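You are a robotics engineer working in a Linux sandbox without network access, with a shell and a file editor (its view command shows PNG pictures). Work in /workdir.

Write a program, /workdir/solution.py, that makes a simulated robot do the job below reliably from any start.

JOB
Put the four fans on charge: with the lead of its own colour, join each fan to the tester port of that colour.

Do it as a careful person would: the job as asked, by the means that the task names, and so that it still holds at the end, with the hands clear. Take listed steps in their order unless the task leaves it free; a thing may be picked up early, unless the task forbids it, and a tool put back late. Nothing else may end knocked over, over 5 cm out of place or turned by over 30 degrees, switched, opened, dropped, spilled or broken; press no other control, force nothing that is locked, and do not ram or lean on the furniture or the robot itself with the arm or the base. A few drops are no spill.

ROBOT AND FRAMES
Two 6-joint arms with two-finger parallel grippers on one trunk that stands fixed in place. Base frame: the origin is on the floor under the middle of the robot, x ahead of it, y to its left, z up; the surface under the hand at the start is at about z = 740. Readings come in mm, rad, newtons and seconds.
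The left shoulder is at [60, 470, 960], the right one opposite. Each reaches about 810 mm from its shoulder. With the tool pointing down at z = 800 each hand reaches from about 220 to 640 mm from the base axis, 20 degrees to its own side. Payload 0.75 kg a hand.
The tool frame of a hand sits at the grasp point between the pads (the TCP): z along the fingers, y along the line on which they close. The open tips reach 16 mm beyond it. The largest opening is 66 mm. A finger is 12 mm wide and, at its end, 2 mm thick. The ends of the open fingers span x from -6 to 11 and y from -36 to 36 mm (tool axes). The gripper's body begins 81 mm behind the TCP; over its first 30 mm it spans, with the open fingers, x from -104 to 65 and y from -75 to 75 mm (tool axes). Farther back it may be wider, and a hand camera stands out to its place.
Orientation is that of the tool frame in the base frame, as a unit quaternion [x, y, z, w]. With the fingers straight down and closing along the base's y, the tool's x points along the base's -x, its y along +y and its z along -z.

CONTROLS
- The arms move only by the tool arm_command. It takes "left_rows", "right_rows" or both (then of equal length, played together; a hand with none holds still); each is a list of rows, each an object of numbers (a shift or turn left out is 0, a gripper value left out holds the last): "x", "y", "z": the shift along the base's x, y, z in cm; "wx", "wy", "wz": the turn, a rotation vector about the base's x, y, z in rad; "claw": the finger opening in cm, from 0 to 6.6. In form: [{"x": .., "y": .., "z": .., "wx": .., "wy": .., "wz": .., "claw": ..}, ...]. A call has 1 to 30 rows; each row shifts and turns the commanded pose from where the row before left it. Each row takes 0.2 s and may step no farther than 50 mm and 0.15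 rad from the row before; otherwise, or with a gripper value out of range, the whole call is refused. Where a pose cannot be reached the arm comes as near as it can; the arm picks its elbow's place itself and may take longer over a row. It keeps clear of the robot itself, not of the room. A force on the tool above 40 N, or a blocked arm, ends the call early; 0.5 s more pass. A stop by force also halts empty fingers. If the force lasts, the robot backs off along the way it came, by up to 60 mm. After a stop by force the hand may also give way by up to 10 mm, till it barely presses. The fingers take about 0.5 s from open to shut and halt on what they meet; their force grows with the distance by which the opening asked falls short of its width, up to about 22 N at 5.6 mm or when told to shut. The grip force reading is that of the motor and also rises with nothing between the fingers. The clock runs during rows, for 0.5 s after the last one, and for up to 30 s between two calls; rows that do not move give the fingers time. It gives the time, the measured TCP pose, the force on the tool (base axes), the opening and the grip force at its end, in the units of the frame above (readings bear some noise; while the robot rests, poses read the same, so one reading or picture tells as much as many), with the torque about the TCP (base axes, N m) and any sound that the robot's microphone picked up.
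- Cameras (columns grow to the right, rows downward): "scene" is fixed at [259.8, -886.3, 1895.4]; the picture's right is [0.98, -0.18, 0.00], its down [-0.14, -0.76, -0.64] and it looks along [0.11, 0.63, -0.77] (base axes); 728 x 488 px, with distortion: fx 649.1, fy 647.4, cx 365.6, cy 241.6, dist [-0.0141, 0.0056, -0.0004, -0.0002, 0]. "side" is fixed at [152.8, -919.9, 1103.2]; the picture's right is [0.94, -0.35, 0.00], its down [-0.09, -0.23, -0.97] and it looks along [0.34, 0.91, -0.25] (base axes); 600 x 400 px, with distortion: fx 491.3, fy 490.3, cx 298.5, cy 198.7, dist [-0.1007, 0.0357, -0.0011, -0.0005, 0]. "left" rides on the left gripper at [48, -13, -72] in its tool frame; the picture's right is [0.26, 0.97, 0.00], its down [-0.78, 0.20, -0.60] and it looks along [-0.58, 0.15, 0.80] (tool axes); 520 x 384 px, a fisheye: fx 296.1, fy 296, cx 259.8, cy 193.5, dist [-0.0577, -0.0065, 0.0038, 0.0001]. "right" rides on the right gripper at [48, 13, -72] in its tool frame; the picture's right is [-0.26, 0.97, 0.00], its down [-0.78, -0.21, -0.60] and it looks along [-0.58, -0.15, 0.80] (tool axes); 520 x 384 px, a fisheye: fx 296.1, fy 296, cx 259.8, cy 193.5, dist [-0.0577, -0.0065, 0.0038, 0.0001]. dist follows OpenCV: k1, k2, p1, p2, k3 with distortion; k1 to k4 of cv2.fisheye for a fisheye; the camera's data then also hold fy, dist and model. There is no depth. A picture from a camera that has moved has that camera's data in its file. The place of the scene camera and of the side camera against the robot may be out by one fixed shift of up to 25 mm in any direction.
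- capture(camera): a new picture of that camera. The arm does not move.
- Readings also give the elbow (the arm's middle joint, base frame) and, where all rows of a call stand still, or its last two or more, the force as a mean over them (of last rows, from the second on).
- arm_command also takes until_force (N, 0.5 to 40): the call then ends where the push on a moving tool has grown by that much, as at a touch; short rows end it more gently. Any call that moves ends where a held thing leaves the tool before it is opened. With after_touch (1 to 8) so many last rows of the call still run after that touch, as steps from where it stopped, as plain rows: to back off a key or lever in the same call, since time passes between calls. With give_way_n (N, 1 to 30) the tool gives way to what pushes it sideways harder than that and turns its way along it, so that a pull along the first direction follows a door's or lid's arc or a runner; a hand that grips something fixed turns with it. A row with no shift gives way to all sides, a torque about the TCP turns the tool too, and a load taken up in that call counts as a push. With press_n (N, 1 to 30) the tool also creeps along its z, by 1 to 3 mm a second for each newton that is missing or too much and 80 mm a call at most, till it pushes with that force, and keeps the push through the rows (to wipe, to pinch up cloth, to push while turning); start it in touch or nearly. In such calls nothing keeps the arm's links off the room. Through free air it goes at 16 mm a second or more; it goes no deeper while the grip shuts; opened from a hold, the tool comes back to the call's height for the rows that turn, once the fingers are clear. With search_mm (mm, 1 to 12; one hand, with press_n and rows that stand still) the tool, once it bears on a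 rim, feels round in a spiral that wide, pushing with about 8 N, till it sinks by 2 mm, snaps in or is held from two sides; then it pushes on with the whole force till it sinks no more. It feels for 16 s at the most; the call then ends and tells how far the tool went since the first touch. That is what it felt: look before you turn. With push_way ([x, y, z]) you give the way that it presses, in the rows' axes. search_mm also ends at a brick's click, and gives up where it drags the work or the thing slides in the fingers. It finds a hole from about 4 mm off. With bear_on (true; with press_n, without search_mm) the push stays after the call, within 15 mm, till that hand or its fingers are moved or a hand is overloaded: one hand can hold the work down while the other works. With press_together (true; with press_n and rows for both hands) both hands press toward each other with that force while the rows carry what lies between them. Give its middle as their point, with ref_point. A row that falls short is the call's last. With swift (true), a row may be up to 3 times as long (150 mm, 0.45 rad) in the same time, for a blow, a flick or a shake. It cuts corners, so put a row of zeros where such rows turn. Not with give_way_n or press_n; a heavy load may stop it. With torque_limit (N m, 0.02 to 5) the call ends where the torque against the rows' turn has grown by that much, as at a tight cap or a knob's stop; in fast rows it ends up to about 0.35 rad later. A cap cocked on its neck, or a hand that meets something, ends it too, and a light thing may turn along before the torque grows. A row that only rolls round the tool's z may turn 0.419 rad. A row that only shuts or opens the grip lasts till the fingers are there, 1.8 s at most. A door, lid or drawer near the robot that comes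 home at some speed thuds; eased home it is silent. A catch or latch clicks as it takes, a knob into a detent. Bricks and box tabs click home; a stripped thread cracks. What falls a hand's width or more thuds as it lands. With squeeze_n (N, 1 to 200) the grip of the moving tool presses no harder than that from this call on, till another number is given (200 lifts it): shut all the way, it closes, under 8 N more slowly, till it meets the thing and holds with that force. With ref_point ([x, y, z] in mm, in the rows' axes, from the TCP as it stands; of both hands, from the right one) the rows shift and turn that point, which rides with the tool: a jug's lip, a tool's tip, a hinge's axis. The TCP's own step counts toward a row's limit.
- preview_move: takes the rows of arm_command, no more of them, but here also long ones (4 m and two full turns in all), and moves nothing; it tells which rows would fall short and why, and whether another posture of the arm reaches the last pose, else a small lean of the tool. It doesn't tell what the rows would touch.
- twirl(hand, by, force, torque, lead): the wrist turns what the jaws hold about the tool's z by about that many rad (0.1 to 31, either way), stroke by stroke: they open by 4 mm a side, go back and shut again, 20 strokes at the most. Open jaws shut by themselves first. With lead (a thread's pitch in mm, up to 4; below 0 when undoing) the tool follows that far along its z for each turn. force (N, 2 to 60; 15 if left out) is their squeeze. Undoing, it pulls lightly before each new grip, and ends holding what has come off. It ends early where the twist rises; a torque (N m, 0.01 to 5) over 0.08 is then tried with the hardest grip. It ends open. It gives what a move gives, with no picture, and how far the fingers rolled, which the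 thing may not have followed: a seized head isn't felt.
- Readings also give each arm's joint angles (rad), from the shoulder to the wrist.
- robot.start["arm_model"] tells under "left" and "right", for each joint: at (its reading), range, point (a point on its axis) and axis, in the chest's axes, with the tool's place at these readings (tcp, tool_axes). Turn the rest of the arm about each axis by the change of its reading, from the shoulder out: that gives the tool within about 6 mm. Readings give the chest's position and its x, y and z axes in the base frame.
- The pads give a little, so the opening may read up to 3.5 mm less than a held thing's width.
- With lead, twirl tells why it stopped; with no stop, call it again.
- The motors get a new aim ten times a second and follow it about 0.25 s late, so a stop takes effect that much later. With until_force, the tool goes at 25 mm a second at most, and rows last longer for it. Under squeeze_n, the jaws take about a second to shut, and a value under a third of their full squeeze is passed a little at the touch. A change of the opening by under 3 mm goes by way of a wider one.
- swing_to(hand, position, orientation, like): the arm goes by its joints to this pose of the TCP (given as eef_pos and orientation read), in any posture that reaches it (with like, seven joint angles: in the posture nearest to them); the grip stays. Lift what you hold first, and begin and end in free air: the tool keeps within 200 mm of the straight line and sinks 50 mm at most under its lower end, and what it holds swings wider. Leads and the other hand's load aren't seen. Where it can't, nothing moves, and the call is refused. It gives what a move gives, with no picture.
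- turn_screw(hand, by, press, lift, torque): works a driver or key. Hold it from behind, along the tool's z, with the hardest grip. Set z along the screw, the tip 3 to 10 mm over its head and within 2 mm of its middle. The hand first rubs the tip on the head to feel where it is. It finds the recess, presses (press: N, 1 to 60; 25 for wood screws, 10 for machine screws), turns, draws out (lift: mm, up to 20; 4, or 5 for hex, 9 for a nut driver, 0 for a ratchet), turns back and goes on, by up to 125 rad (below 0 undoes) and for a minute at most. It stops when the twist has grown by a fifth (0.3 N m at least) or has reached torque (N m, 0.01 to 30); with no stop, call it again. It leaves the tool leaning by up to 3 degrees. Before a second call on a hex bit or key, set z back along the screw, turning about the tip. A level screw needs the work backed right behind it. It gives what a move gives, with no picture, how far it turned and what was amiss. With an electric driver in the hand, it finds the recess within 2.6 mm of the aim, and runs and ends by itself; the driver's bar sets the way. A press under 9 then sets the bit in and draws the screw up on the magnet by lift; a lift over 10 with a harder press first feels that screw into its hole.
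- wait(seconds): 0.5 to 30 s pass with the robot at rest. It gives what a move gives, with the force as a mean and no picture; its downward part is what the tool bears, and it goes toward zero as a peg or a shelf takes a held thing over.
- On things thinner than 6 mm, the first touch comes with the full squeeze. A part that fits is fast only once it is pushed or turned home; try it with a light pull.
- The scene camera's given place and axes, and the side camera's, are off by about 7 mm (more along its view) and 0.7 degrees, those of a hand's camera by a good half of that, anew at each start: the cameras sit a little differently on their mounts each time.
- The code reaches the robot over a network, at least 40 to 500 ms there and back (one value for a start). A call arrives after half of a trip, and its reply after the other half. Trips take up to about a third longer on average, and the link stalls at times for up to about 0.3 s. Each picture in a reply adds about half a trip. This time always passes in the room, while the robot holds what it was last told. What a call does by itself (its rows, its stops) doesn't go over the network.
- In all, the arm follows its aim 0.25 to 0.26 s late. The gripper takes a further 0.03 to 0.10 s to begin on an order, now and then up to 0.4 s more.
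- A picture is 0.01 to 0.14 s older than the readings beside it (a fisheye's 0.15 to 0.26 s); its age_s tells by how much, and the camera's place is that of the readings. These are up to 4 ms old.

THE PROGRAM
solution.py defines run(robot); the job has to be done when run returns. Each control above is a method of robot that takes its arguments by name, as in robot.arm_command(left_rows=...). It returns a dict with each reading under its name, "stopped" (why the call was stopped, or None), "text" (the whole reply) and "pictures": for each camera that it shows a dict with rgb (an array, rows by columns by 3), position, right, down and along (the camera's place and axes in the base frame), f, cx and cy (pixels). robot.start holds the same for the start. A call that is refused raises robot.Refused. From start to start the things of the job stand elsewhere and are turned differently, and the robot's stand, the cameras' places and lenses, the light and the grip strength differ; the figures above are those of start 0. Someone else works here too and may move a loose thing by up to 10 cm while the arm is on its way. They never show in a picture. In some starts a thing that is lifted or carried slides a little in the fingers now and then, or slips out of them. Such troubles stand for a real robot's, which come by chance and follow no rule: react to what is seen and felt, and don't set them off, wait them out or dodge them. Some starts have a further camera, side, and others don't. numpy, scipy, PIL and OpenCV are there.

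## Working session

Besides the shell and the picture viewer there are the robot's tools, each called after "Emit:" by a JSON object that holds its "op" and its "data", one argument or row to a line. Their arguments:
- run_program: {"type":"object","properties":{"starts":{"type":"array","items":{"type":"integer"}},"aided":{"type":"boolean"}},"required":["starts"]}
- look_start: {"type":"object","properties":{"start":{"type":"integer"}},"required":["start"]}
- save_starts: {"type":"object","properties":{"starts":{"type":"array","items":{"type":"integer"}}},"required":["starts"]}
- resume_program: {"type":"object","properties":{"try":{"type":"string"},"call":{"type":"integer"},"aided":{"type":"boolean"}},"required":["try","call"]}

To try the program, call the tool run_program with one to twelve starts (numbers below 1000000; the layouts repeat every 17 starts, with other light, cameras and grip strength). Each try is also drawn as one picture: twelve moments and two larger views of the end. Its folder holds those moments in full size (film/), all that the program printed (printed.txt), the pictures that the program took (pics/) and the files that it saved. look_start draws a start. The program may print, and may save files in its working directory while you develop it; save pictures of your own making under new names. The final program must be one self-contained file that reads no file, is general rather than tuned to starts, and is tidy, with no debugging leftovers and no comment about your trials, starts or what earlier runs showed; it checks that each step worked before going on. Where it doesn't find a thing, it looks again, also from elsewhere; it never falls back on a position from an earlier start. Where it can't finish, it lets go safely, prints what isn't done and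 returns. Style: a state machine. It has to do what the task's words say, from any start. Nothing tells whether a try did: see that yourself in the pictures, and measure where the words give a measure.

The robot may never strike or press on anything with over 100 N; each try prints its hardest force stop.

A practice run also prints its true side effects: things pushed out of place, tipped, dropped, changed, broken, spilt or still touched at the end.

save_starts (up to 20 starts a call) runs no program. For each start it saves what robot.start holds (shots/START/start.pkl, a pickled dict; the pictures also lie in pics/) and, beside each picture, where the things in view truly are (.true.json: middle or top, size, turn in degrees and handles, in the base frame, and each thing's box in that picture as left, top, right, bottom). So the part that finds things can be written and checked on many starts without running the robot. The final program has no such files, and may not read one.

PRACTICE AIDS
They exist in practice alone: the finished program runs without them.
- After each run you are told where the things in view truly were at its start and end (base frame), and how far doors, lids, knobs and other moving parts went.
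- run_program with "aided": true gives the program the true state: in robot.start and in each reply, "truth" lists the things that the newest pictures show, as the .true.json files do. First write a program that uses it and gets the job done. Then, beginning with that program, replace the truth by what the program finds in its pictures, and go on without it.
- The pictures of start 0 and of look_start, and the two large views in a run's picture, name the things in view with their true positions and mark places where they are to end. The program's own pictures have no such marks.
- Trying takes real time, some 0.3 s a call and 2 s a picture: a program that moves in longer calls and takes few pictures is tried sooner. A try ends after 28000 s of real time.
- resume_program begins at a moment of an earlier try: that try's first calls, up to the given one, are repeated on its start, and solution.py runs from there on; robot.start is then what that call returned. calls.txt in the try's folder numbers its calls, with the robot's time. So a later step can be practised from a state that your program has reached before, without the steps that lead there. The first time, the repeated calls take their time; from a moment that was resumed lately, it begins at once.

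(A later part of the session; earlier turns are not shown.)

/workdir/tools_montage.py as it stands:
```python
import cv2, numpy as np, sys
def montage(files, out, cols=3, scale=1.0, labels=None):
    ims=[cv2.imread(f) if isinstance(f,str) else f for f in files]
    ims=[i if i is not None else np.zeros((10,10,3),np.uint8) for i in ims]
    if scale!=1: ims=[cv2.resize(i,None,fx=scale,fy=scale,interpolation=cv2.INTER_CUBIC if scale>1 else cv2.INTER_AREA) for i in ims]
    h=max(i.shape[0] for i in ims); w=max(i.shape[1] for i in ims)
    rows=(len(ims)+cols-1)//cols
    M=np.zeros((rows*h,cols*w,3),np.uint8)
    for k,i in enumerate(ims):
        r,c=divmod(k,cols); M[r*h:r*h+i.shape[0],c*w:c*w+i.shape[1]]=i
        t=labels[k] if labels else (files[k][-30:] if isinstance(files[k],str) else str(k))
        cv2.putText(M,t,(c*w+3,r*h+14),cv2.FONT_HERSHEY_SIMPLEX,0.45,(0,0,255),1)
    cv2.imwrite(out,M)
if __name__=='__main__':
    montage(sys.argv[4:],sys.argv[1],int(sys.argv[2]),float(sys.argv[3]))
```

View /workdir/v/m.png

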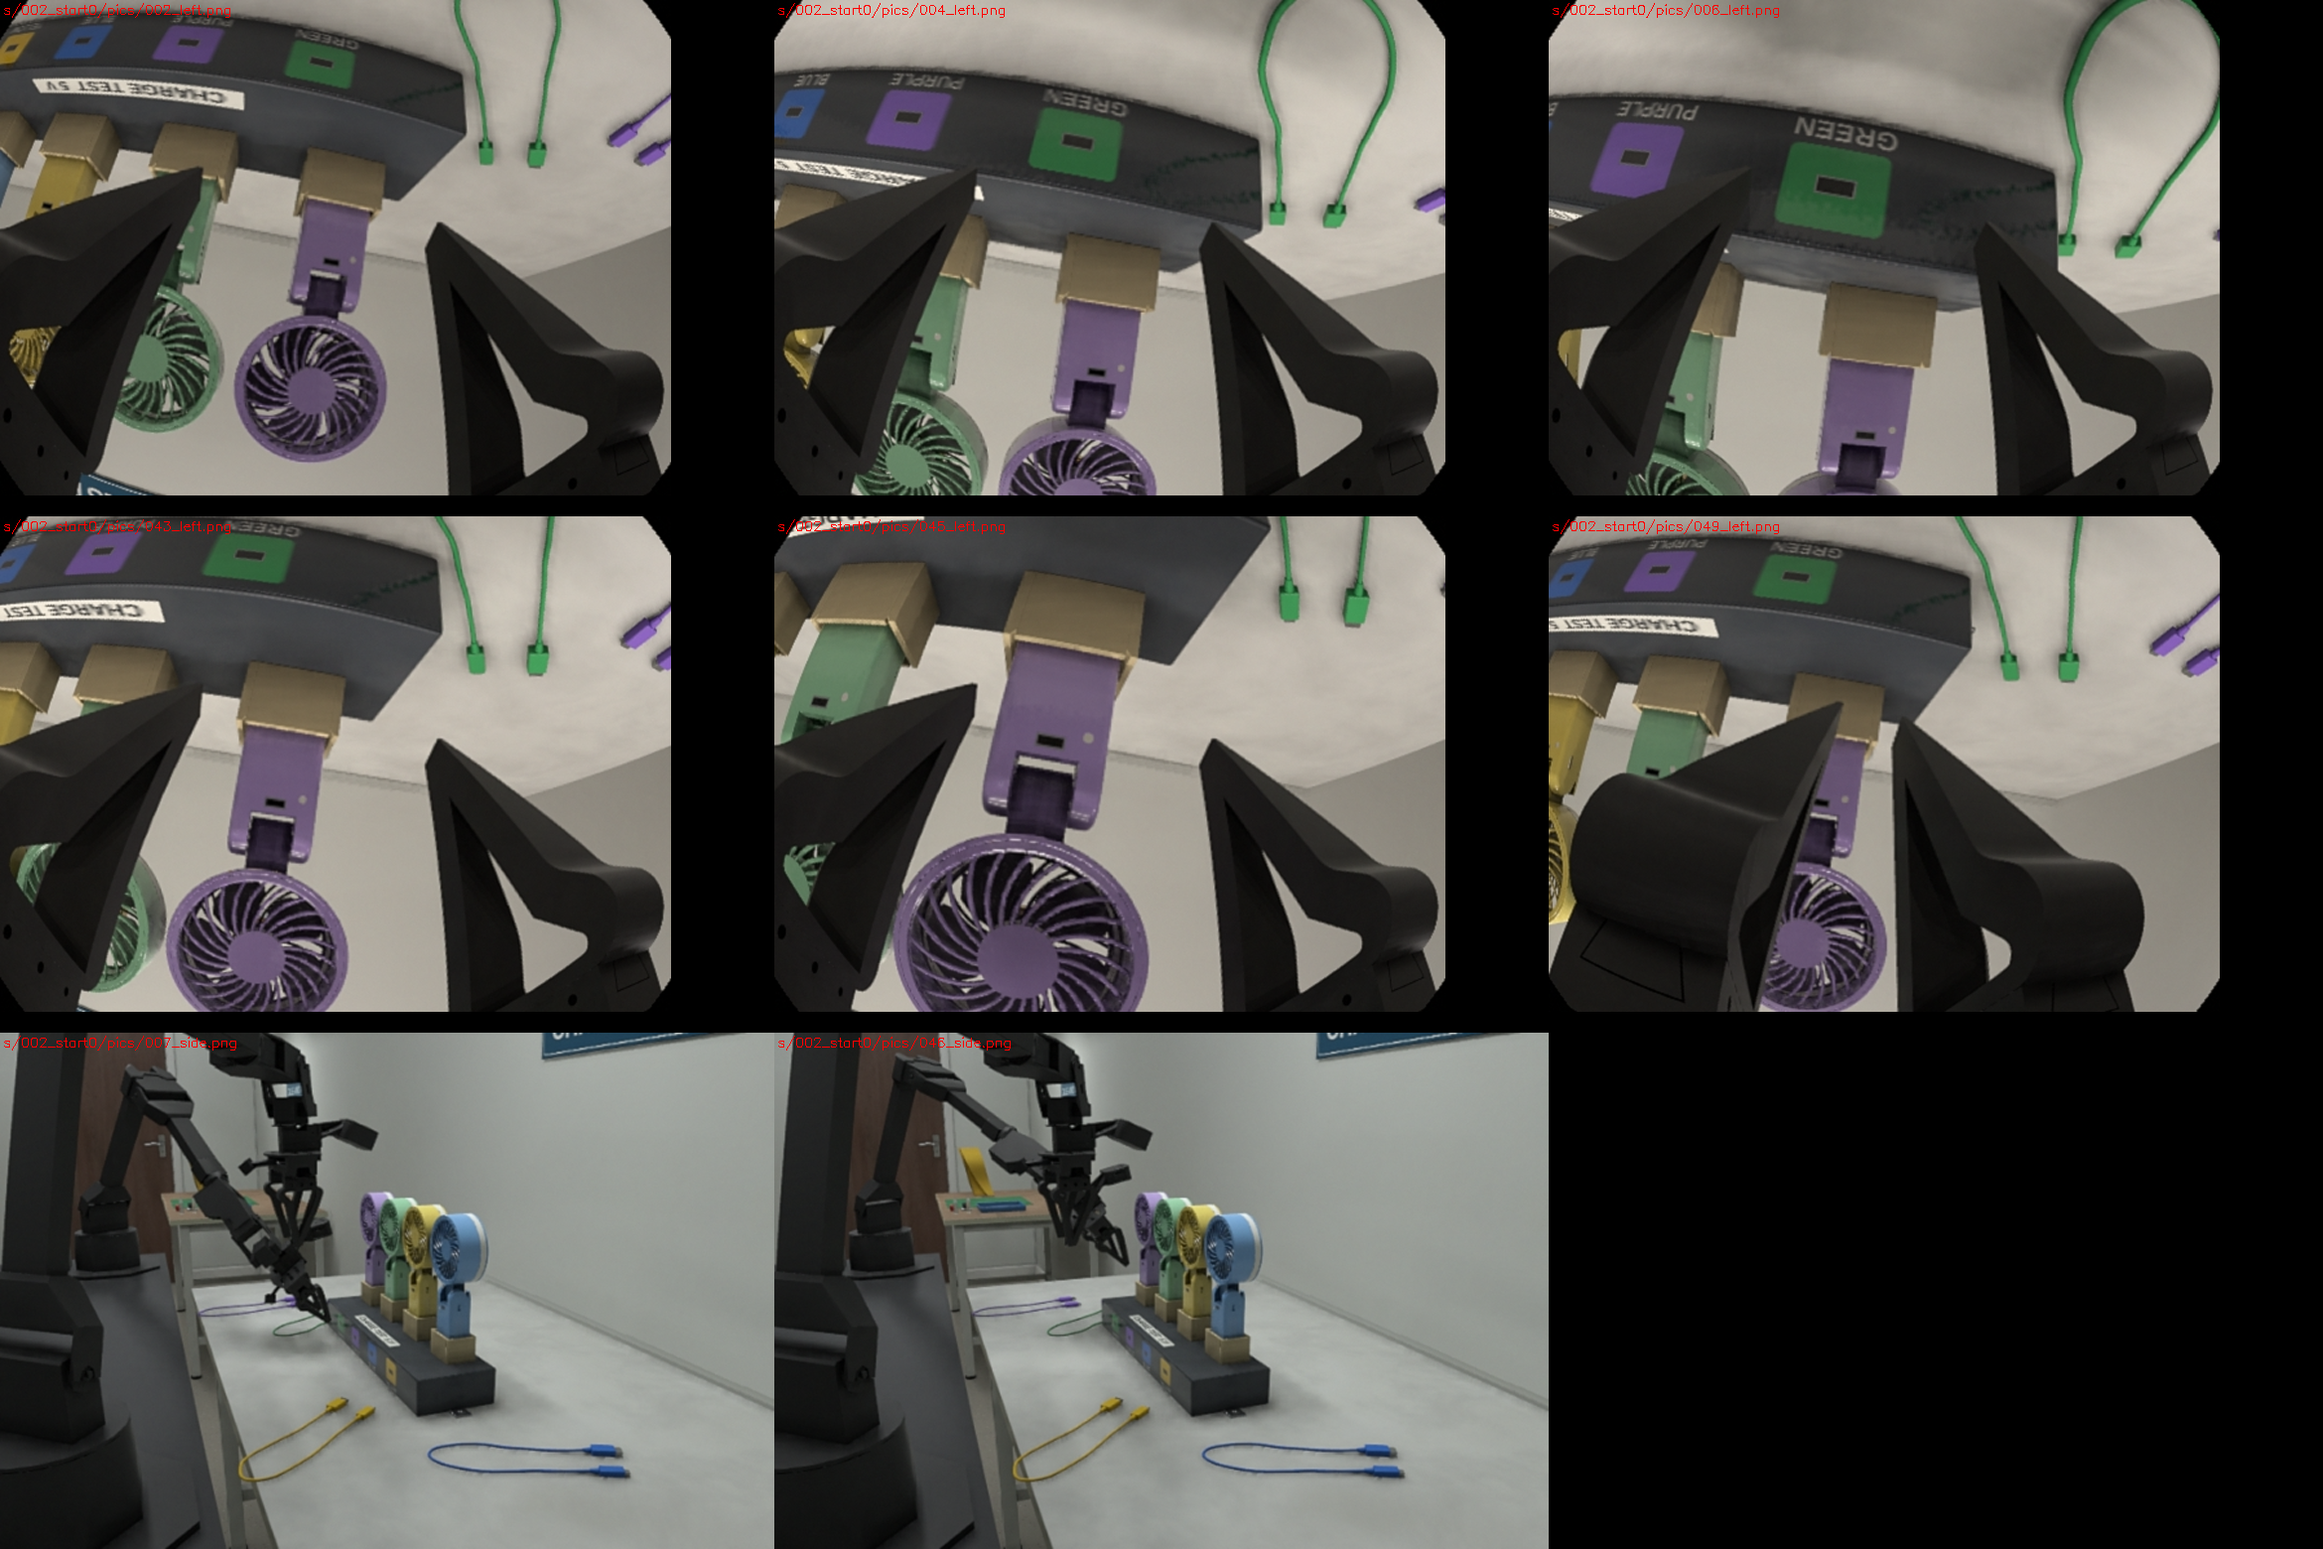

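```bash
cd /workdir; mkdir -p dev; cat > dev/cam.py <<'E'
import numpy as np, cv2, json
from scipy.spatial.transform import Rotation as Rot
class Cam:
    def __init__(s,d):
        s.rgb=d['rgb']; s.p=np.array(d['position'],float)
        M=np.array([d['right'],d['down'],d['along']],float).T
        u,_,v=np.linalg.svd(M); s.R=u@v
        s.f=np.array([d['f'],d.get('fy',d['f'])]); s.c=np.array([d['cx'],d['cy']]); s.k=np.array(d.get('dist',[0]*5),float); s.fish=d.get('model')=='fisheye'
    def pix(s,Q):
        Q=np.asarray(Q,float);k=s.k
        if s.fish:
            r=np.maximum(np.hypot(Q[...,0],Q[...,1]),1e-9);t=np.arctan2(r,Q[...,2]);t2=t*t
            td=t*(1+t2*(k[0]+t2*(k[1]+t2*(k[2]+t2*k[3]))))
            return Q[...,:2]*(td/r)[...,None]*s.f+s.c
        x=Q[...,0]/Q[...,2];y=Q[...,1]/Q[...,2];r2=x*x+y*y;g=1+r2*(k[0]+r2*(k[1]+r2*k[4]))
        return np.stack([x*g+2*k[2]*x*y+k[3]*(r2+2*x*x),y*g+k[2]*(r2+2*y*y)+2*k[3]*x*y],-1)*s.f+s.c
    def proj(s,P): return s.pix((np.asarray(P,float)-s.p)@s.R)
    def ray(s,uv):
        m=(np.asarray(uv,float)-s.c)/s.f;k=s.k
        if s.fish:
            td=np.maximum(np.linalg.norm(m,axis=-1),1e-9);t=td.copy()
            for _ in range(12):
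                t2=t*t;t=td/(1+t2*(k[0]+t2*(k[1]+t2*(k[2]+t2*k[3]))))
            return np.concatenate([m*(np.sin(t)/td)[...,None],np.cos(t)[...,None]],-1)
        x=m.copy()
        for _ in range(8):
            r2=(x*x).sum(-1);x=m/(1+r2*(k[0]+r2*(k[1]+r2*k[4])))[...,None]
        q=np.concatenate([x,np.ones(x.shape[:-1]+(1,))],-1);return q/np.linalg.norm(q,axis=-1,keepdims=True)
    def hit(s,uv,ax,val):
        d=s.ray(uv)@s.R.T
        return s.p+d*((val-s.p[ax])/d[...,ax])[...,None]
    def warp(s,P):
        uv=s.proj(P).astype(np.float32)
        return cv2.remap(s.rgb,uv[...,0],uv[...,1],cv2.INTER_CUBIC)
def loadd(base):
    d=json.load(open(base+'.json'));d['rgb']=cv2.imread(base+'.png')[...,::-1].copy();return d
def load(base): return Cam(loadd(base))
def save(n,rgb): cv2.imwrite(n,np.ascontiguousarray(rgb[...,::-1]))
E
python3 - <<'E'
import sys;sys.path.insert(0,'dev')
from cam import *
from tools_montage import montage
P='runs/002_start0/pics/'
a=load(P+'006_left').rgb[70:210,150:290]; b=load(P+'045_left').rgb[120:260,140:280]
montage([a[...,::-1].copy(),b[...,::-1].copy()],'v/m.png',2,6)
def tri(obs):
    A=np.zeros((3,3));b=np.zeros(3)
    for n,uv in obs:
        c=load(P+n);d=c.R@c.ray(np.array(uv)/1.3);M=np.eye(3)-np.outer(d,d);A+=M;b+=M@c.p
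    return np.linalg.solve(A,b).round(1)
print('green port',tri([('002_left',(323,64)),('004_left',(305,142)),('006_left',(289,188)),('043_left',(251,39))]))
print('purple port',tri([('002_left',(189,44)),('004_left',(134,118)),('006_left',(86,159)),('043_left',(104,35))]))
print('purple sock',tri([('002_left',(333,264)),('004_left',(324,375)),('006_left',(319,438)),('043_left',(277,288)),('045_left',(277,226))]))
E
```

```text
green port [481.4 107.7 769.7]
purple port [480.6  17.4 772.8]
purple sock [540.6 146.1 878.6]
```

View /workdir/v/m.png

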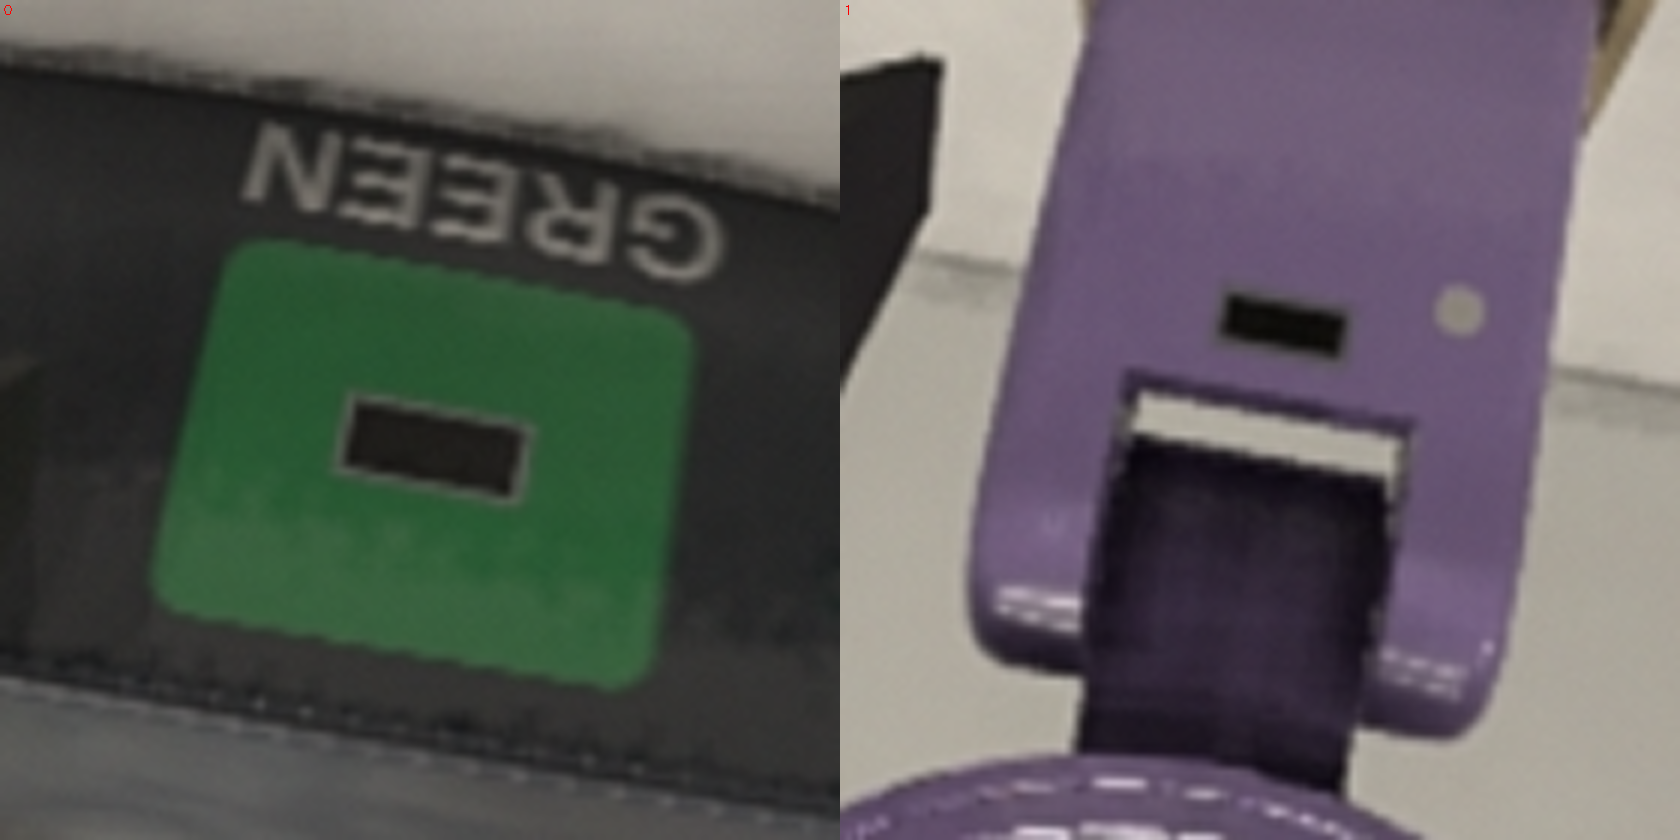

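```bash
cd /workdir; cat > dev/base.py <<'E'
import numpy as np, time, os, sys, pickle
from scipy.spatial.transform import Rotation as Rot
np.set_printoptions(precision=2,suppress=True,linewidth=200)
def toolR(pitch,yaw=0):
    R0=np.array([[-1,0,0],[0,1,0],[0,0,-1.]])
    return Rot.from_euler('z',yaw,degrees=True).as_matrix()@Rot.from_euler('y',-pitch,degrees=True).as_matrix()@R0
LOG=[]
def dump(): pickle.dump(LOG,open('log.pkl','wb'))
class Arm:
    def __init__(s,robot,h):
        s.robot=robot;s.h=h;s.r=robot.start
        s.p=np.array(robot.start[h+'_eef_pos']);s.R=Rot.from_quat(robot.start[h+'_orientation']).as_matrix()
        m=robot.start['arm_model'][h];s.m=m;idx=[0,1,3,4,5,6];s.idx=idx
        s.q0=np.array(m['at'])[idx];s.pt=np.array(m['point'])[idx]+[0,0,960];s.ax=np.array(m['axis'])[idx];s.ax/=np.linalg.norm(s.ax,axis=1)[:,None]
        s.t0=np.array(m['tcp'])+[0,0,960];s.R0=np.array(m['tool_axes']).T
    def q(s): return np.array(s.r[s.h+'_joint angles'])[s.idx]
    def fk(s,q):
        R=np.eye(3);t=np.zeros(3);A=[];P=[]
        for i in range(6):
            A.append(R@s.ax[i]);P.append(R@s.pt[i]+t)
            Ri=Rot.from_rotvec(s.ax[i]*(q[i]-s.q0[i])).as_matrix()
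            t=t+R@(s.pt[i]-Ri@s.pt[i]);R=R@Ri
        p=R@s.t0+t;A=np.array(A);P=np.array(P)
        return p,R@s.R0,np.vstack([np.cross(A,p-P).T,A.T])
    def meas(s): return np.array(s.r[s.h+'_eef_pos']),Rot.from_quat(s.r[s.h+'_orientation']).as_matrix()
    def path(s,poses,claw=None,tag='go',**k):
        rows=[];p,R=s.p,s.R
        for P,Q in poses:
            d=np.array(P)-p; w=Rot.from_matrix(Q@R.T).as_rotvec()
            row=dict(zip(['x','y','z','wx','wy','wz'],map(float,list(d/10)+list(w))))
            if claw is not None: row['claw']=claw
            rows.append(row);p,R=np.array(P,float),Q
        r=s.robot.arm_command(**{s.h+'_rows':rows},**k);s.r=r
        s.p=p;s.R=R
        pm,Rm=s.meas()
        print(tag,s.h,s.p,'err',pm-s.p,Rot.from_matrix(Rm@R.T).as_rotvec(degrees=True),'F',r[s.h+'_ft_force'],'w',r[s.h+'_width'],r['stopped'],'t',r['clock'])
        LOG.append(dict(kind=tag,h=s.h,p=s.p,R=s.R,r=r))
        return r
    def go(s,p,R,claw=None,step=30,hold=0,**k):
        d=np.array(p)-s.p; w=Rot.from_matrix(R@s.R.T).as_rotvec()
        n=int(max(1,np.ceil(np.linalg.norm(d)/step),np.ceil(np.linalg.norm(w)/0.12)))
        ps=[(s.p+d*i/n,Rot.from_rotvec(w*i/n).as_matrix()@s.R) for i in list(range(1,n+1))+[n]*hold]
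        return s.path(ps,claw,**k)
    def dither(s,amp,n=8,ratio=0.8,rep=1):
        J=s.fk(s.q())[2];ps=[]
        for i in range(n):
            d=J@(np.array(amp)*ratio**i*(-1)**i)
            ps+=[(s.p+d[:3],Rot.from_rotvec(d[3:]).as_matrix()@s.R)]*rep
        return s.path(ps+[(s.p,s.R)],tag='dither')
    def cap(s,tag='',cam=None):
        r=s.robot.capture(camera=cam or s.h)
        LOG.append(dict(kind='cap',tag=tag,h=s.h,cam=cam or s.h,p=s.p,R=s.R,r=s.r,pic=r['pictures'][cam or s.h],truth=r.get('truth')))
        return r['pictures'][cam or s.h]
E
cat > solution.py <<'E'
import sys;sys.path.insert(0,'/workdir/dev')
from base import *
def run(robot):
    LOG.append(dict(kind='start',r=robot.start))
    L=Arm(robot,'left');R=Arm(robot,'right')
    R.go([330,-330,1050],toolR(0))
    for A,sg in((L,1),(R,-1)):
        y0=50
        for (x,y,z,pt,yw) in [(350,100,930,35,0),(340,60,830,40,0),(400,135,830,40,0),(430,135,800,40,0),(430,45,800,40,0),(400,45,860,40,0),(480,53,890,40,0),(480,159,890,40,0),(400,250,870,35,-25),(480,330,850,35,-60),(400,0,870,35,0),(380,-20,900,25,20)]:
            A.go([x,y0+sg*y,z],toolR(pt,yw*sg),hold=1);A.cap()
            p,Q,J=A.fk(A.q());pm,Rm=A.meas();print('   fk',p-pm,Rot.from_matrix(Q@Rm.T).as_rotvec(degrees=True))
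        if A is L:
            for amp in ([.012,.02,.02,.02,.02,.02],[.02,.03,.03,.03,.03,.03]):
              for rep in (1,2):
                for d in ([0,8,0],[0,0,10],[8,0,0],[0,0,-10]):
                    A.go(np.array([420,y0+135,810])+np.array(d)*2,toolR(40))
                    A.go([420,y0+135,810],toolR(40))
                    A.dither(amp,n=8,ratio=.8,rep=rep)
                    if rep==1:A.cap()
        A.go([350,y0+sg*150,950],toolR(20));A.go([330,sg*330,1050],toolR(0))
    dump()
E
```

```text
(no output)
```

Emit:
{"op": "run_program", "data": {
  "starts": [4]
}}

```text
start 4: the program crashed; ended at 77 s after 56 calls; force stops 0; side effects: none; picture: runs/003_start4/film.png
truly, at the start (base frame, mm): purple lead middle [488.0, 443.0, 742.0]; purple wide plug middle [605.0, 474.0, 744.0], turned -86.0 degrees; purple narrow plug middle [607.0, 426.0, 744.0], turned -86.0 degrees; green lead middle [497.0, 330.0, 742.0]; green wide plug middle [612.0, 371.0, 744.0], turned -82.0 degrees; green narrow plug middle [618.0, 323.0, 744.0], turned -82.0 degrees; yellow lead middle [323.0, -176.0, 742.0]; yellow wide plug middle [438.0, -215.0, 744.0], turned -120.0 degrees; yellow narrow plug middle [413.0, -256.0, 744.0], turned -120.0 degrees; blue lead middle [373.0, -394.0, 742.0]; blue wide plug middle [470.0, -321.0, 744.0], turned -64.0 degrees; blue narrow plug middle [490.0, -365.0, 744.0], turned -64.0 degrees; hand fan middle [555.0, -109.0, 898.0], turned -90.0 degrees; hand fan middle [555.0, -3.0, 898.0], turned -90.0 degrees; hand fan middle [555.0, 209.0, 898.0], turned -90.0 degrees; hand fan middle [555.0, 103.0, 898.0], turned -90.0 degrees
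truly, at the end (base frame, mm): purple lead middle [488.0, 443.0, 742.0]; purple wide plug middle [605.0, 474.0, 744.0], turned -86.0 degrees; purple narrow plug middle [607.0, 426.0, 744.0], turned -86.0 degrees; green lead middle [497.0, 330.0, 742.0]; green wide plug middle [612.0, 371.0, 744.0], turned -82.0 degrees; green narrow plug middle [618.0, 323.0, 744.0], turned -82.0 degrees; yellow lead middle [323.0, -176.0, 742.0]; yellow wide plug middle [438.0, -215.0, 744.0], turned -120.0 degrees; yellow narrow plug middle [413.0, -256.0, 744.0], turned -120.0 degrees; blue lead middle [373.0, -394.0, 742.0]; blue wide plug middle [470.0, -321.0, 744.0], turned -64.0 degrees; blue narrow plug middle [490.0, -365.0, 744.0], turned -64.0 degrees; hand fan middle [555.0, 209.0, 898.0], turned -90.0 degrees; hand fan middle [555.0, 103.0, 898.0], turned -90.0 degrees; hand fan middle [555.0, -3.0, 898.0], turned -90.0 degrees; hand fan middle [555.0, -109.0, 898.0], turned -90.0 degrees
.7, -0.2, -2.7] w 66.2 None t 47.3
dither left [420. 185. 810.] err [-6.   5.8 -9.3] [ 0.99  0.99 -0.37] F [0.6, 0.2, -3.0] w 66.2 None t 49.9
go left [420. 201. 810.] err [-4.4  2.7 -7.8] [ 0.84  0.85 -0.3 ] F [3.2, -4.4, -2.4] w 66.2 None t 51.2
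go left [420. 185. 810.] err [-4.6  6.1 -1.7] [ 0.01  0.48 -0.36] F [-1.5, 2.8, 1.2] w 66.2 None t 52.2
dither left [420. 185. 810.] err [-4.2  4.  -2.9] [ 0.41  0.27 -0.46] F [-0.3, 0.6, -1.1] w 66.2 None t 56.3
go left [420. 185. 830.] err [ -6.3   5.2 -12.2] [ 0.96  0.99 -0.63] F [-0.2, 0.3, -2.0] w 66.2 None t 57.2
go left [420. 185. 810.] err [-2.7  3.2  5.1] [-0.22 -0.35 -0.08] F [-1.4, 1.3, 2.4] w 66.2 None t 58.2
dither left [420. 185. 810.] err [-3.7  3.9 -2.8] [ 0.3   0.23 -0.5 ] F [0.3, -0.8, -0.5] w 66.2 None t 62.3
go left [436. 185. 810.] err [-5.4  4.6  2.6] [ 0.2  -0.24 -0.54] F [-2.9, 3.3, 1.6] w 66.2 None t 63.3
go left [420. 185. 810.] err [-1.2  3.1 -3.6] [ 0.12  0.27 -0.32] F [2.2, -1.8, -1.0] w 66.2 None t 64.2
dither left [420. 185. 810.] err [-3.8  5.3 -4.6] [ 0.59  0.38 -0.27] F [0.3, -0.7, -1.8] w 66.2 None t 68.4
go left [420. 185. 790.] err [-1.5  3.   6. ] [-0.47 -0.6  -0.05] F [-0.6, 0.4, 1.1] w 66.2 None t 69.3
go left [420. 185. 810.] err [ -4.8   4.9 -11.1] [ 0.74  0.74 -0.7 ] F [0.8, -0.4, -2.4] w 66.2 None t 70.3
dither left [420. 185. 810.] err [-4.4  4.8 -5.4] [ 0.73  0.59 -0.34] F [0.6, -1.1, -0.9] w 66.2 None t 74.4
go left [420. 201. 810.] err [-5.1  2.3 -7.8] [ 0.88  0.59 -0.41] F [3.2, -3.6, -2.7] w 66.2 None t 75.4
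go left [420. 185. 810.] err [-4.9  5.6 -1.4] [ 0.05  0.23 -0.47] F [-1.9, 3.1, 0.9] w 66.2 None t 76.3
Traceback (most recent call last):
  File "solution.py", line 18, in run
    A.dither(amp,n=8,ratio=.8,rep=rep)
    ~~~~~~~~^^^^^^^^^^^^^^^^^^^^^^^^^^
  File "/workdir/dev/base.py", line 49, in dither
    return s.path(ps+[(s.p,s.R)],tag='dither')
           ~~~~~~^^^^^^^^^^^^^^^^^^^^^^^^^^^^^
  File "/workdir/dev/base.py", line 33, in path
    r=s.robot.arm_command(**{s.h+'_rows':rows},**k);s.r=r
Refused: row 2 steps farther than a row can; nothing moved
```

```bash
cd /workdir; ls runs; cut -c1-150 runs/003_start4/printed.txt | head -52; ls runs/003_start4/pics | grep png | tr '\n' ' '
```

```text
002_start0
003_start4
go right [ 330. -330. 1050.] err [3.3 2.7 2.3] [ 0.23  0.34 -0.11] F [4.0, 1.7, 0.7] w 66.0 None t 2.5
go left [350. 150. 930.] err [0.2 1.5 6.3] [-0.62 -0.17 -0.32] F [1.1, -0.5, 2.0] w 66.2 None t 4.6
   fk [-0.45  0.25 -0.39] [ 0.13  0.1  -0.02]
go left [340. 110. 830.] err [-2.   7.   2.9] [ 0.33 -0.24 -0.24] F [-1.3, 4.0, 1.6] w 66.2 None t 6.7
   fk [ 0.11 -0.11  0.16] [ 0.    0.04 -0.09]
go left [400. 185. 830.] err [-3.1  3.  -7.9] [ 0.73  0.48 -0.34] F [3.1, -4.1, -1.7] w 66.2 None t 8.8
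   fk [-0.37 -0.23 -0.09] [ 0.08  0.04 -0.1 ]
go left [430. 185. 800.] err [-4.7  4.8  2.3] [ 0.13  0.01 -0.69] F [-2.7, 2.5, 1.9] w 66.2 None t 10.6
   fk [-0.08 -0.17  0.01] [-0.06 -0.03  0.01]
go left [430.  95. 800.] err [-2.4  5.1  0.5] [-0.13  0.01 -0.66] F [-2.1, 4.9, 1.0] w 66.2 None t 12.5
   fk [-0.21  0.06 -0.37] [ 0.07 -0.07 -0.05]
go left [400.  95. 860.] err [ -1.1   3.6 -13.2] [ 0.96  0.48 -0.63] F [2.3, -3.6, -2.7] w 66.2 None t 14.4
   fk [-0.3   0.02 -0.08] [-0.02  0.01 -0.06]
go left [480. 103. 890.] err [-4.1  1.8 -1.2] [-0.05  0.01 -0.87] F [-3.1, 4.5, -0.1] w 66.2 None t 16.3
   fk [-0.02 -0.04  0.3 ] [ 0.   -0.05 -0.05]
go left [480. 209. 890.] err [ -3.4   1.6 -11.9] [ 0.77  1.1  -0.45] F [3.4, -2.9, -1.5] w 66.2 None t 18.4
   fk [-0.04 -0.35  0.27] [-0.06 -0.04 -0.07]
go left [400. 300. 870.] err [-3.6  0.8 -4.2] [ 0.06  1.35 -0.77] F [4.4, -3.2, -1.0] w 66.2 None t 20.9
   fk [ 0.49 -0.19  0.02] [ 0.02 -0.02  0.13]
go left [480. 380. 850.] err [-5.2  0.1  2.3] [-0.79  1.02 -0.31] F [-4.8, -0.4, 0.6] w 66.2 None t 23.6
   fk [ 0.36 -0.07  0.09] [-0.07 -0.01  0.06]
go left [400.  50. 870.] err [-2.4  5.5  0.2] [ 0.17 -0.02 -0.91] F [-2.1, 4.7, 0.2] w 66.2 None t 27.4
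   fk [-0.6  -0.13  0.11] [0.02 0.   0.01]
go left [380.  30. 900.] err [-1.5  3.5  0.3] [ 0.63 -0.57 -0.54] F [-3.7, 6.9, -1.1] w 66.2 None t 29.5
   fk [-0.08  0.11 -0.41] [0.06 0.11 0.02]
go left [420. 201. 810.] err [-4.8  2.6 -7.4] [0.72 0.74 0.02] F [3.0, -3.3, -2.5] w 66.2 None t 32.0
go left [420. 185. 810.] err [-5.8  6.  -1.4] [ 0.09  0.48 -0.58] F [-2.0, 3.0, 0.3] w 66.2 None t 32.9
dither left [420. 185. 810.] err [-3.8  3.5 -0.5] [ 0.16  0.23 -0.43] F [-0.5, 2.7, 1.0] w 66.2 None t 35.5
go left [420. 185. 830.] err [ -6.3   6.4 -13.1] [ 1.21  1.1  -0.66] F [0.6, -0.1, -2.3] w 66.2 None t 36.8
go left [420. 185. 810.] err [-2.2  3.4  5.3] [-0.11 -0.39 -0.04] F [-0.6, 0.8, 1.8] w 66.2 None t 37.7
dither left [420. 185. 810.] err [-2.6  2.8 -0.1] [ 0.09 -0.13 -0.58] F [0.8, -0.4, 1.0] w 66.2 None t 40.3
go left [436. 185. 810.] err [-5.2  4.4  3. ] [ 0.13 -0.24 -0.69] F [-3.2, 2.7, 0.6] w 66.2 None t 41.6
go left [420. 185. 810.] err [-0.6  1.7 -1.9] [-0.02  0.23 -0.62] F [1.5, -1.9, -1.4] w 66.2 None t 42.5
dither left [420. 185. 810.] err [-4.   4.7 -4.3] [ 0.33  0.48 -0.24] F [-0.7, 0.3, -1.3] w 66.2 None t 45.1
go left [420. 185. 790.] err [-2.3  4.1  4.6] [-0.25 -0.24  0.03] F [-1.3, 1.1, 2.0] w 66.2 None t 46.4
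go left [420. 185. 810.] err [ -5.6   5.8 -11.5] [ 0.92  0.99 -0.52] F [0.7, -0.2, -2.7] w 66.2 None t 47.3
dither left [420. 185. 810.] err [-6.   5.8 -9.3] [ 0.99  0.99 -0.37] F [0.6, 0.2, -3.0] w 66.2 None t 49.9
go left [420. 201. 810.] err [-4.4  2.7 -7.8] [ 0.84  0.85 -0.3 ] F [3.2, -4.4, -2.4] w 66.2 None t 51.2
go left [420. 185. 810.] err [-4.6  6.1 -1.7] [ 0.01  0.48 -0.36] F [-1.5, 2.8, 1.2] w 66.2 None t 52.2
dither left [420. 185. 810.] err [-4.2  4.  -2.9] [ 0.41  0.27 -0.46] F [-0.3, 0.6, -1.1] w 66.2 None t 56.3
go left [420. 185. 830.] err [ -6.3   5.2 -12.2] [ 0.96  0.99 -0.63] F [-0.2, 0.3, -2.0] w 66.2 None t 57.2
go left [420. 185. 810.] err [-2.7  3.2  5.1] [-0.22 -0.35 -0.08] F [-1.4, 1.3, 2.4] w 66.2 None t 58.2
dither left [420. 185. 810.] err [-3.7  3.9 -2.8] [ 0.3   0.23 -0.5 ] F [0.3, -0.8, -0.5] w 66.2 None t 62.3
go left [436. 185. 810.] err [-5.4  4.6  2.6] [ 0.2  -0.24 -0.54] F [-2.9, 3.3, 1.6] w 66.2 None t 63.3
go left [420. 185. 810.] err [-1.2  3.1 -3.6] [ 0.12  0.27 -0.32] F [2.2, -1.8, -1.0] w 66.2 None t 64.2
dither left [420. 185. 810.] err [-3.8  5.3 -4.6] [ 0.59  0.38 -0.27] F [0.3, -0.7, -1.8] w 66.2 None t 68.4
go left [420. 185. 790.] err [-1.5  3.   6. ] [-0.47 -0.6  -0.05] F [-0.6, 0.4, 1.1] w 66.2 None t 69.3
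go left [420. 185. 810.] err [ -4.8   4.9 -11.1] [ 0.74  0.74 -0.7 ] F [0.8, -0.4, -2.4] w 66.2 None t 70.3
dither left [420. 185. 810.] err [-4.4  4.8 -5.4] [ 0.73  0.59 -0.34] F [0.6, -1.1, -0.9] w 66.2 None t 74.4
go left [420. 201. 810.] err [-5.1  2.3 -7.8] [ 0.88  0.59 -0.41] F [3.2, -3.6, -2.7] w 66.2 None t 75.4
go left [420. 185. 810.] err [-4.9  5.6 -1.4] [ 0.05  0.23 -0.47] F [-1.9, 3.1, 0.9] w 66.2 None t 76.3
Traceback (most recent call last):
000_left.png 000_right.png 000_scene.png 000_side.png 003_left.png 006_left.png 008_left.png 010_left.png 013_left.png 015_left.png 017_left.png 020_left.png 022_left.png 025_left.png 027_left.png 030_left.png 035_left.png 039_left.png 044_left.png 049_left.png 
```

```bash
cd /workdir; P=runs/003_start4/pics; python3 tools_montage.py v/m.png 4 1 $P/0{03,06,08,10,13,15,17,20,22,25,27,30}_left.png
```

```text
(no output)
```

View /workdir/v/m.png

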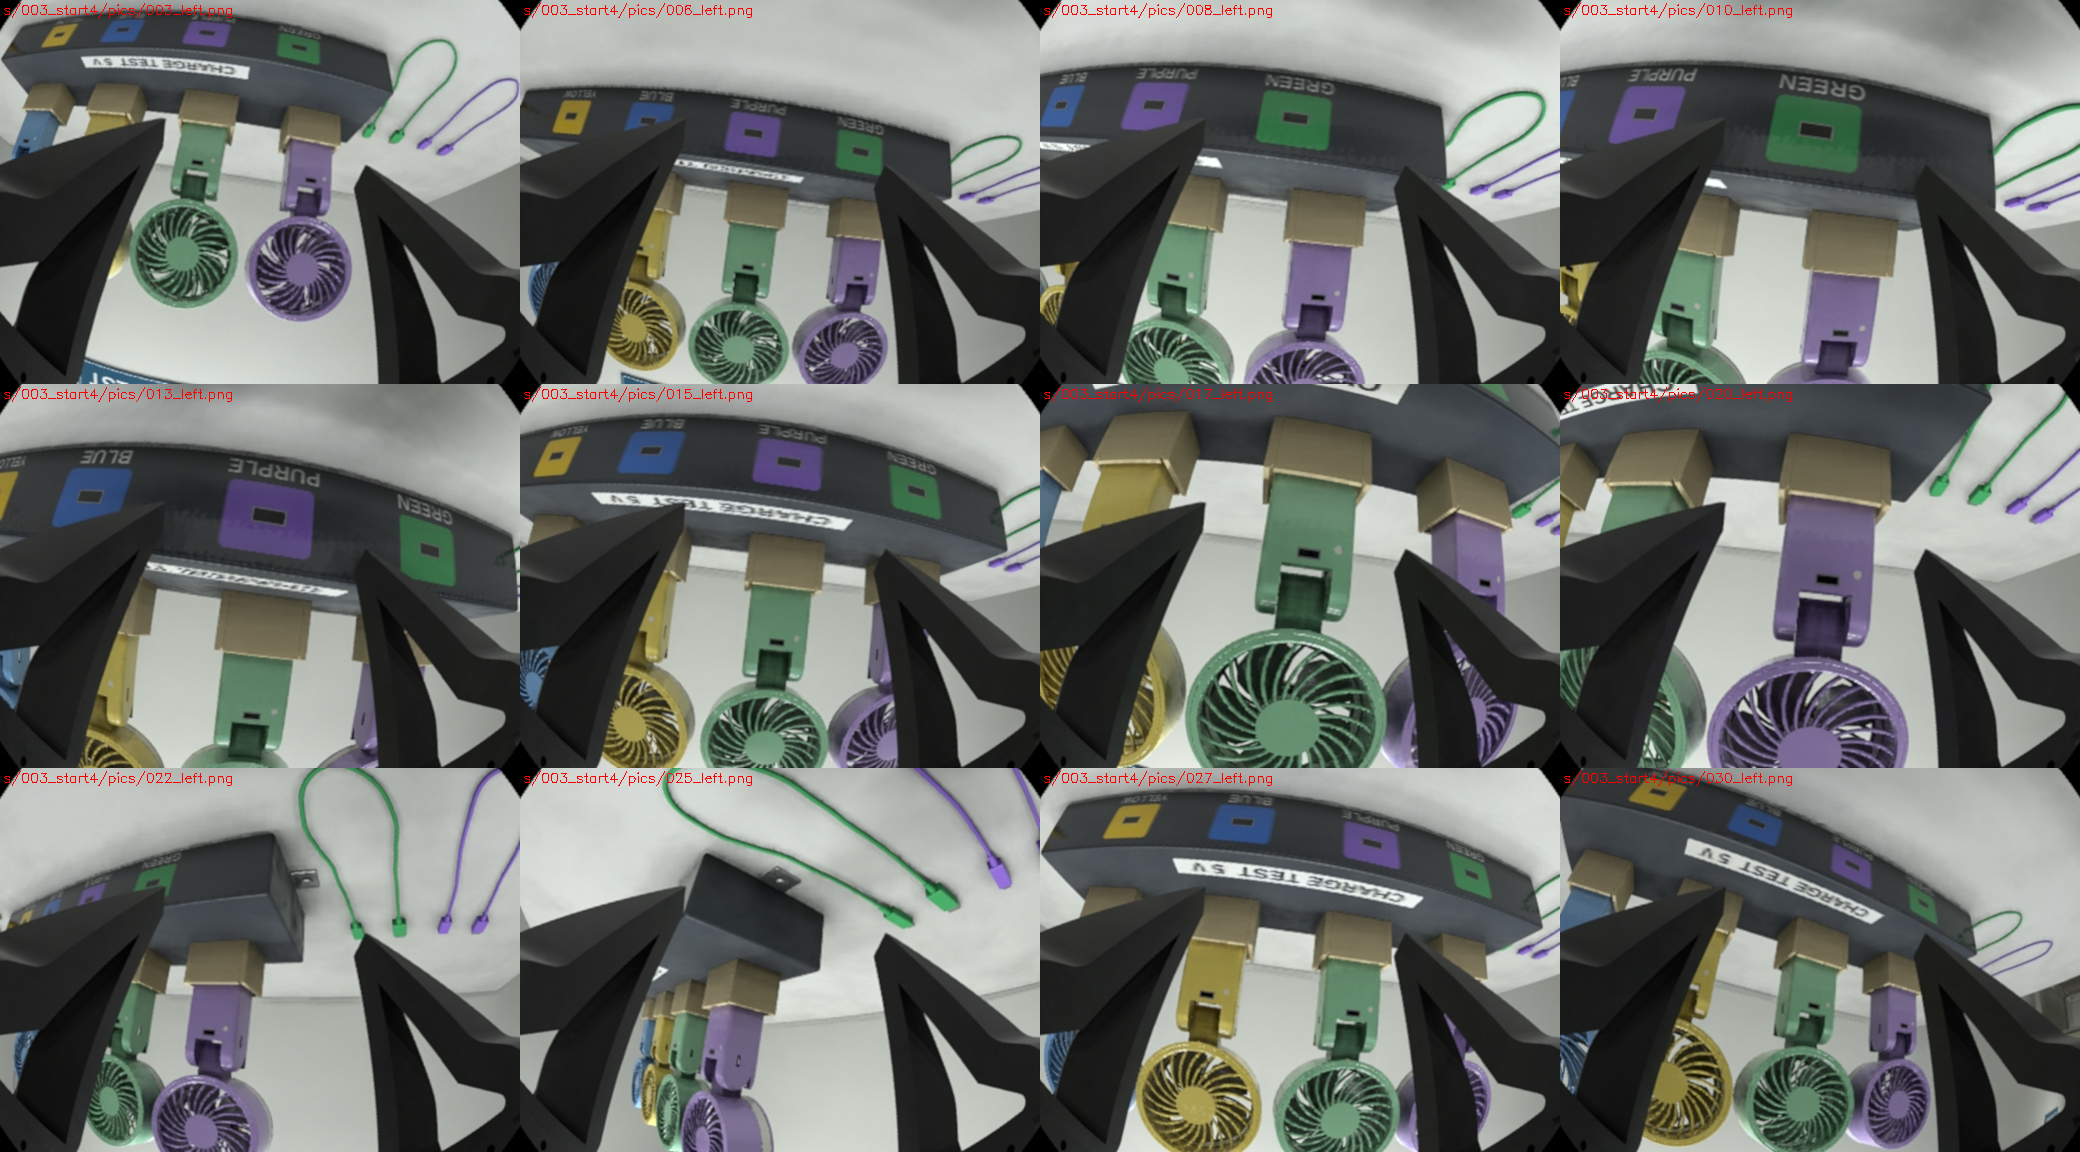

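```bash
cd /workdir; cat > dev/ba0.py <<'E'
import sys;sys.path.insert(0,'/workdir/dev');sys.path.insert(0,'/workdir')
from cam import *
from scipy.optimize import least_squares
import pickle
np.set_printoptions(precision=2,suppress=True,linewidth=200)
P='runs/003_start4/pics/'
O={'003':dict(pg=(298,47),pp=(207,32),pb=(123,29),py=(60,34),sp=(310,180),sg=(197,162),hp=(302,270),hg=(182,253)),
'006':dict(pg=(340,152),pp=(233,132),py=(51,117),sp=(334,277),sg=(227,267),hp=(325,354),hg=(218,349),hy=(112,327)),
'008':dict(pg=(255,118),pp=(114,104),pb=(20,104),sp=(278,297),sg=(133,276)),
'010':dict(pg=(256,130),pp=(84,114),sp=(280,332),sg=(118,306)),
'013':dict(pg=(429,166),pp=(268,132),pb=(89,112),sg=(251,331)),
'015':dict(pg=(396,107),pp=(269,78),pb=(130,66),py=(37,72),sg=(256,258),hg=(245,362),hy=(110,336)),
'027':dict(pg=(430,107),pp=(332,77),pb=(202,53),py=(91,52),sg=(306,240),sy=(167,226),hg=(296,350),hy=(155,335)),
'030':dict(pg=(363,135),pp=(292,98),pb=(196,56),py=(97,23),sp=(344,258),sg=(241,237),hp=(338,337),hg=(238,336),hy=(111,321)),
'022':dict(pg=(153,115),pp=(94,125),sp=(208,264),hg=(104,332),hp=(209,363)),
'017':dict(sg=(268,169),sp=(444,198),hg=(247,343)),
}
cams={k:load(P+k+'_left') for k in O}
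def refine(c,uv,kind):
    g=c.rgb.astype(float).max(2);u,v=uv
    if kind=='h':
        return np.array(uv,float)
    r=16;w=g[v-r:v+r+1,u-r:u+r+1] if min(u,v)>=r else None
    lo=w[r-1:r+2,r-1:r+2].min();hi=np.percentile(w[r-9:r+10,r-9:r+10],85)
    m=(w<lo+0.5*(hi-lo)).astype(np.uint8);n,lab=cv2.connectedComponents(m,connectivity=4)
    ls=lab[r-1:r+2,r-1:r+2];m=(lab==ls.max())
    if m.sum()>350: print('big',uv);return np.array(uv,float)
    m=cv2.dilate(m.astype(np.uint8),np.ones((3,3)))>0
    W=np.clip((lo+.75*(hi-lo)-w)/(.5*(hi-lo)),0,1)*m;yy,xx=np.mgrid[-r:r+1,-r:r+1]
    return np.array([u+(W*xx).sum()/W.sum(),v+(W*yy).sum()/W.sum()])
obs=[(k,n,refine(cams[k],uv,n[0])) for k in O for n,uv in O[k].items()]
def pts(x):
    xp,zp,d1,d2,xs,zs,zh,xh=x[:8]
    D={}
    for c,y in zip('gpby',(d1,d2,-d2,-d1)):D['p'+c]=[xp,50+y,zp]
    for c,y in zip('pgyb',(159,53,-53,-159)):D['s'+c]=[xs,50+y,zs];D['h'+c]=[xh,50+y,zh]
    return D
K=list(O)
def pose(c,x): return c.p+x[:3],Rot.from_rotvec(x[3:]).as_matrix()@c.R
def res(x):
    D=pts(x);r=[]
    for k,n,uv in obs:
        i=K.index(k);p,R=pose(cams[k],x[8+6*i:14+6*i]);r+=list((cams[k].pix((np.array(D[n])-p)@R)-uv)*(0.2 if n[0]=='h' else 1))
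    r+=[x[7]-527,x[6]-953.5]
    return np.r_[r,(x[8:].reshape(-1,6)/[100,100,100,1,1,1]).ravel()]
s=least_squares(res,np.r_[480,770,135,45,540,878,953,527,np.zeros(6*len(K))],loss='soft_l1',f_scale=.5)
print(s.x[:8],np.sqrt(np.mean(s.fun**2)))
out={}
for i,k in enumerate(K):
    x=s.x[8+6*i:14+6*i];print(k,x[:3],np.degrees(x[3:]));out[k]=pose(cams[k],x)
pickle.dump(out,open('dev/ba0.pkl','wb'))
from tools_montage import montage
def rect(k,ax,val,ur,vr,sc):
    c=load(P+k+'_left');c.p,c.R=out[k]
    U,V=np.meshgrid(np.arange(ur[0],ur[1],np.sign(ur[1]-ur[0])/sc),np.arange(vr[0],vr[1],np.sign(vr[1]-vr[0])/sc))
    A=[U,V];A.insert(ax,np.full_like(U,val));im=np.ascontiguousarray(c.warp(np.stack(A,-1))[...,::-1])
    for u in range(-1000,1100,10):
        i=int(round((u-ur[0])*sc*np.sign(ur[1]-ur[0])));j=int(round((u-vr[0])*sc*np.sign(vr[1]-vr[0])))
        if 0<=i<im.shape[1]: im[:6,i]=255;cv2.putText(im,str(u),(i-10,30),0,.35,(0,255,255)) if u%20==0 else 0
        if 0<=j<im.shape[0]: im[j,:6]=255;cv2.putText(im,str(u),(8,j+4),0,.35,(0,255,255))
    return im
a=rect('015',0,s.x[0],(280,-180),(810,730),4);b=np.hstack([rect('010',0,s.x[0],(225,145),(805,735),10),rect('017',0,s.x[4],(143,63),(925,855),10)]);c=rect('027',0,s.x[4],(280,-180),(1010,780),2)
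W=max(a.shape[1],b.shape[1]);cv2.imwrite('v/m.png',np.vstack([np.pad(i,((0,0),(0,W-i.shape[1]),(0,0))) for i in(a,b,c)]))
E
python3 dev/ba0.py
```

```text
big (268, 132)
big (94, 125)
[450.52 772.71 124.77  41.92 519.16 870.66 953.5  527.  ] 1.0589010709174964
003 [ 0.07 -4.06  3.2 ] [ 2.83 -1.16 -3.36]
006 [-4.44 -5.74  5.05] [ 2.31 -0.85 -4.07]
008 [-4.91 -7.08  2.53] [ 2.66 -0.26 -4.17]
010 [-6.05 -7.51  1.99] [ 2.68 -0.06 -4.26]
013 [-6.54 -5.74  1.44] [ 2.64 -0.64 -4.28]
015 [-4.35 -5.83  2.03] [ 2.7  -1.02 -3.82]
027 [-4.11 -4.18  0.9 ] [ 2.82 -1.3  -3.54]
030 [-4.23 -1.06  0.29] [ 2.74 -1.21 -2.86]
022 [ -2.93   8.75 -32.01] [-2.74 -5.51 -7.54]
017 [-3.34 -4.68  1.45] [ 3.14 -0.24 -3.82]
```

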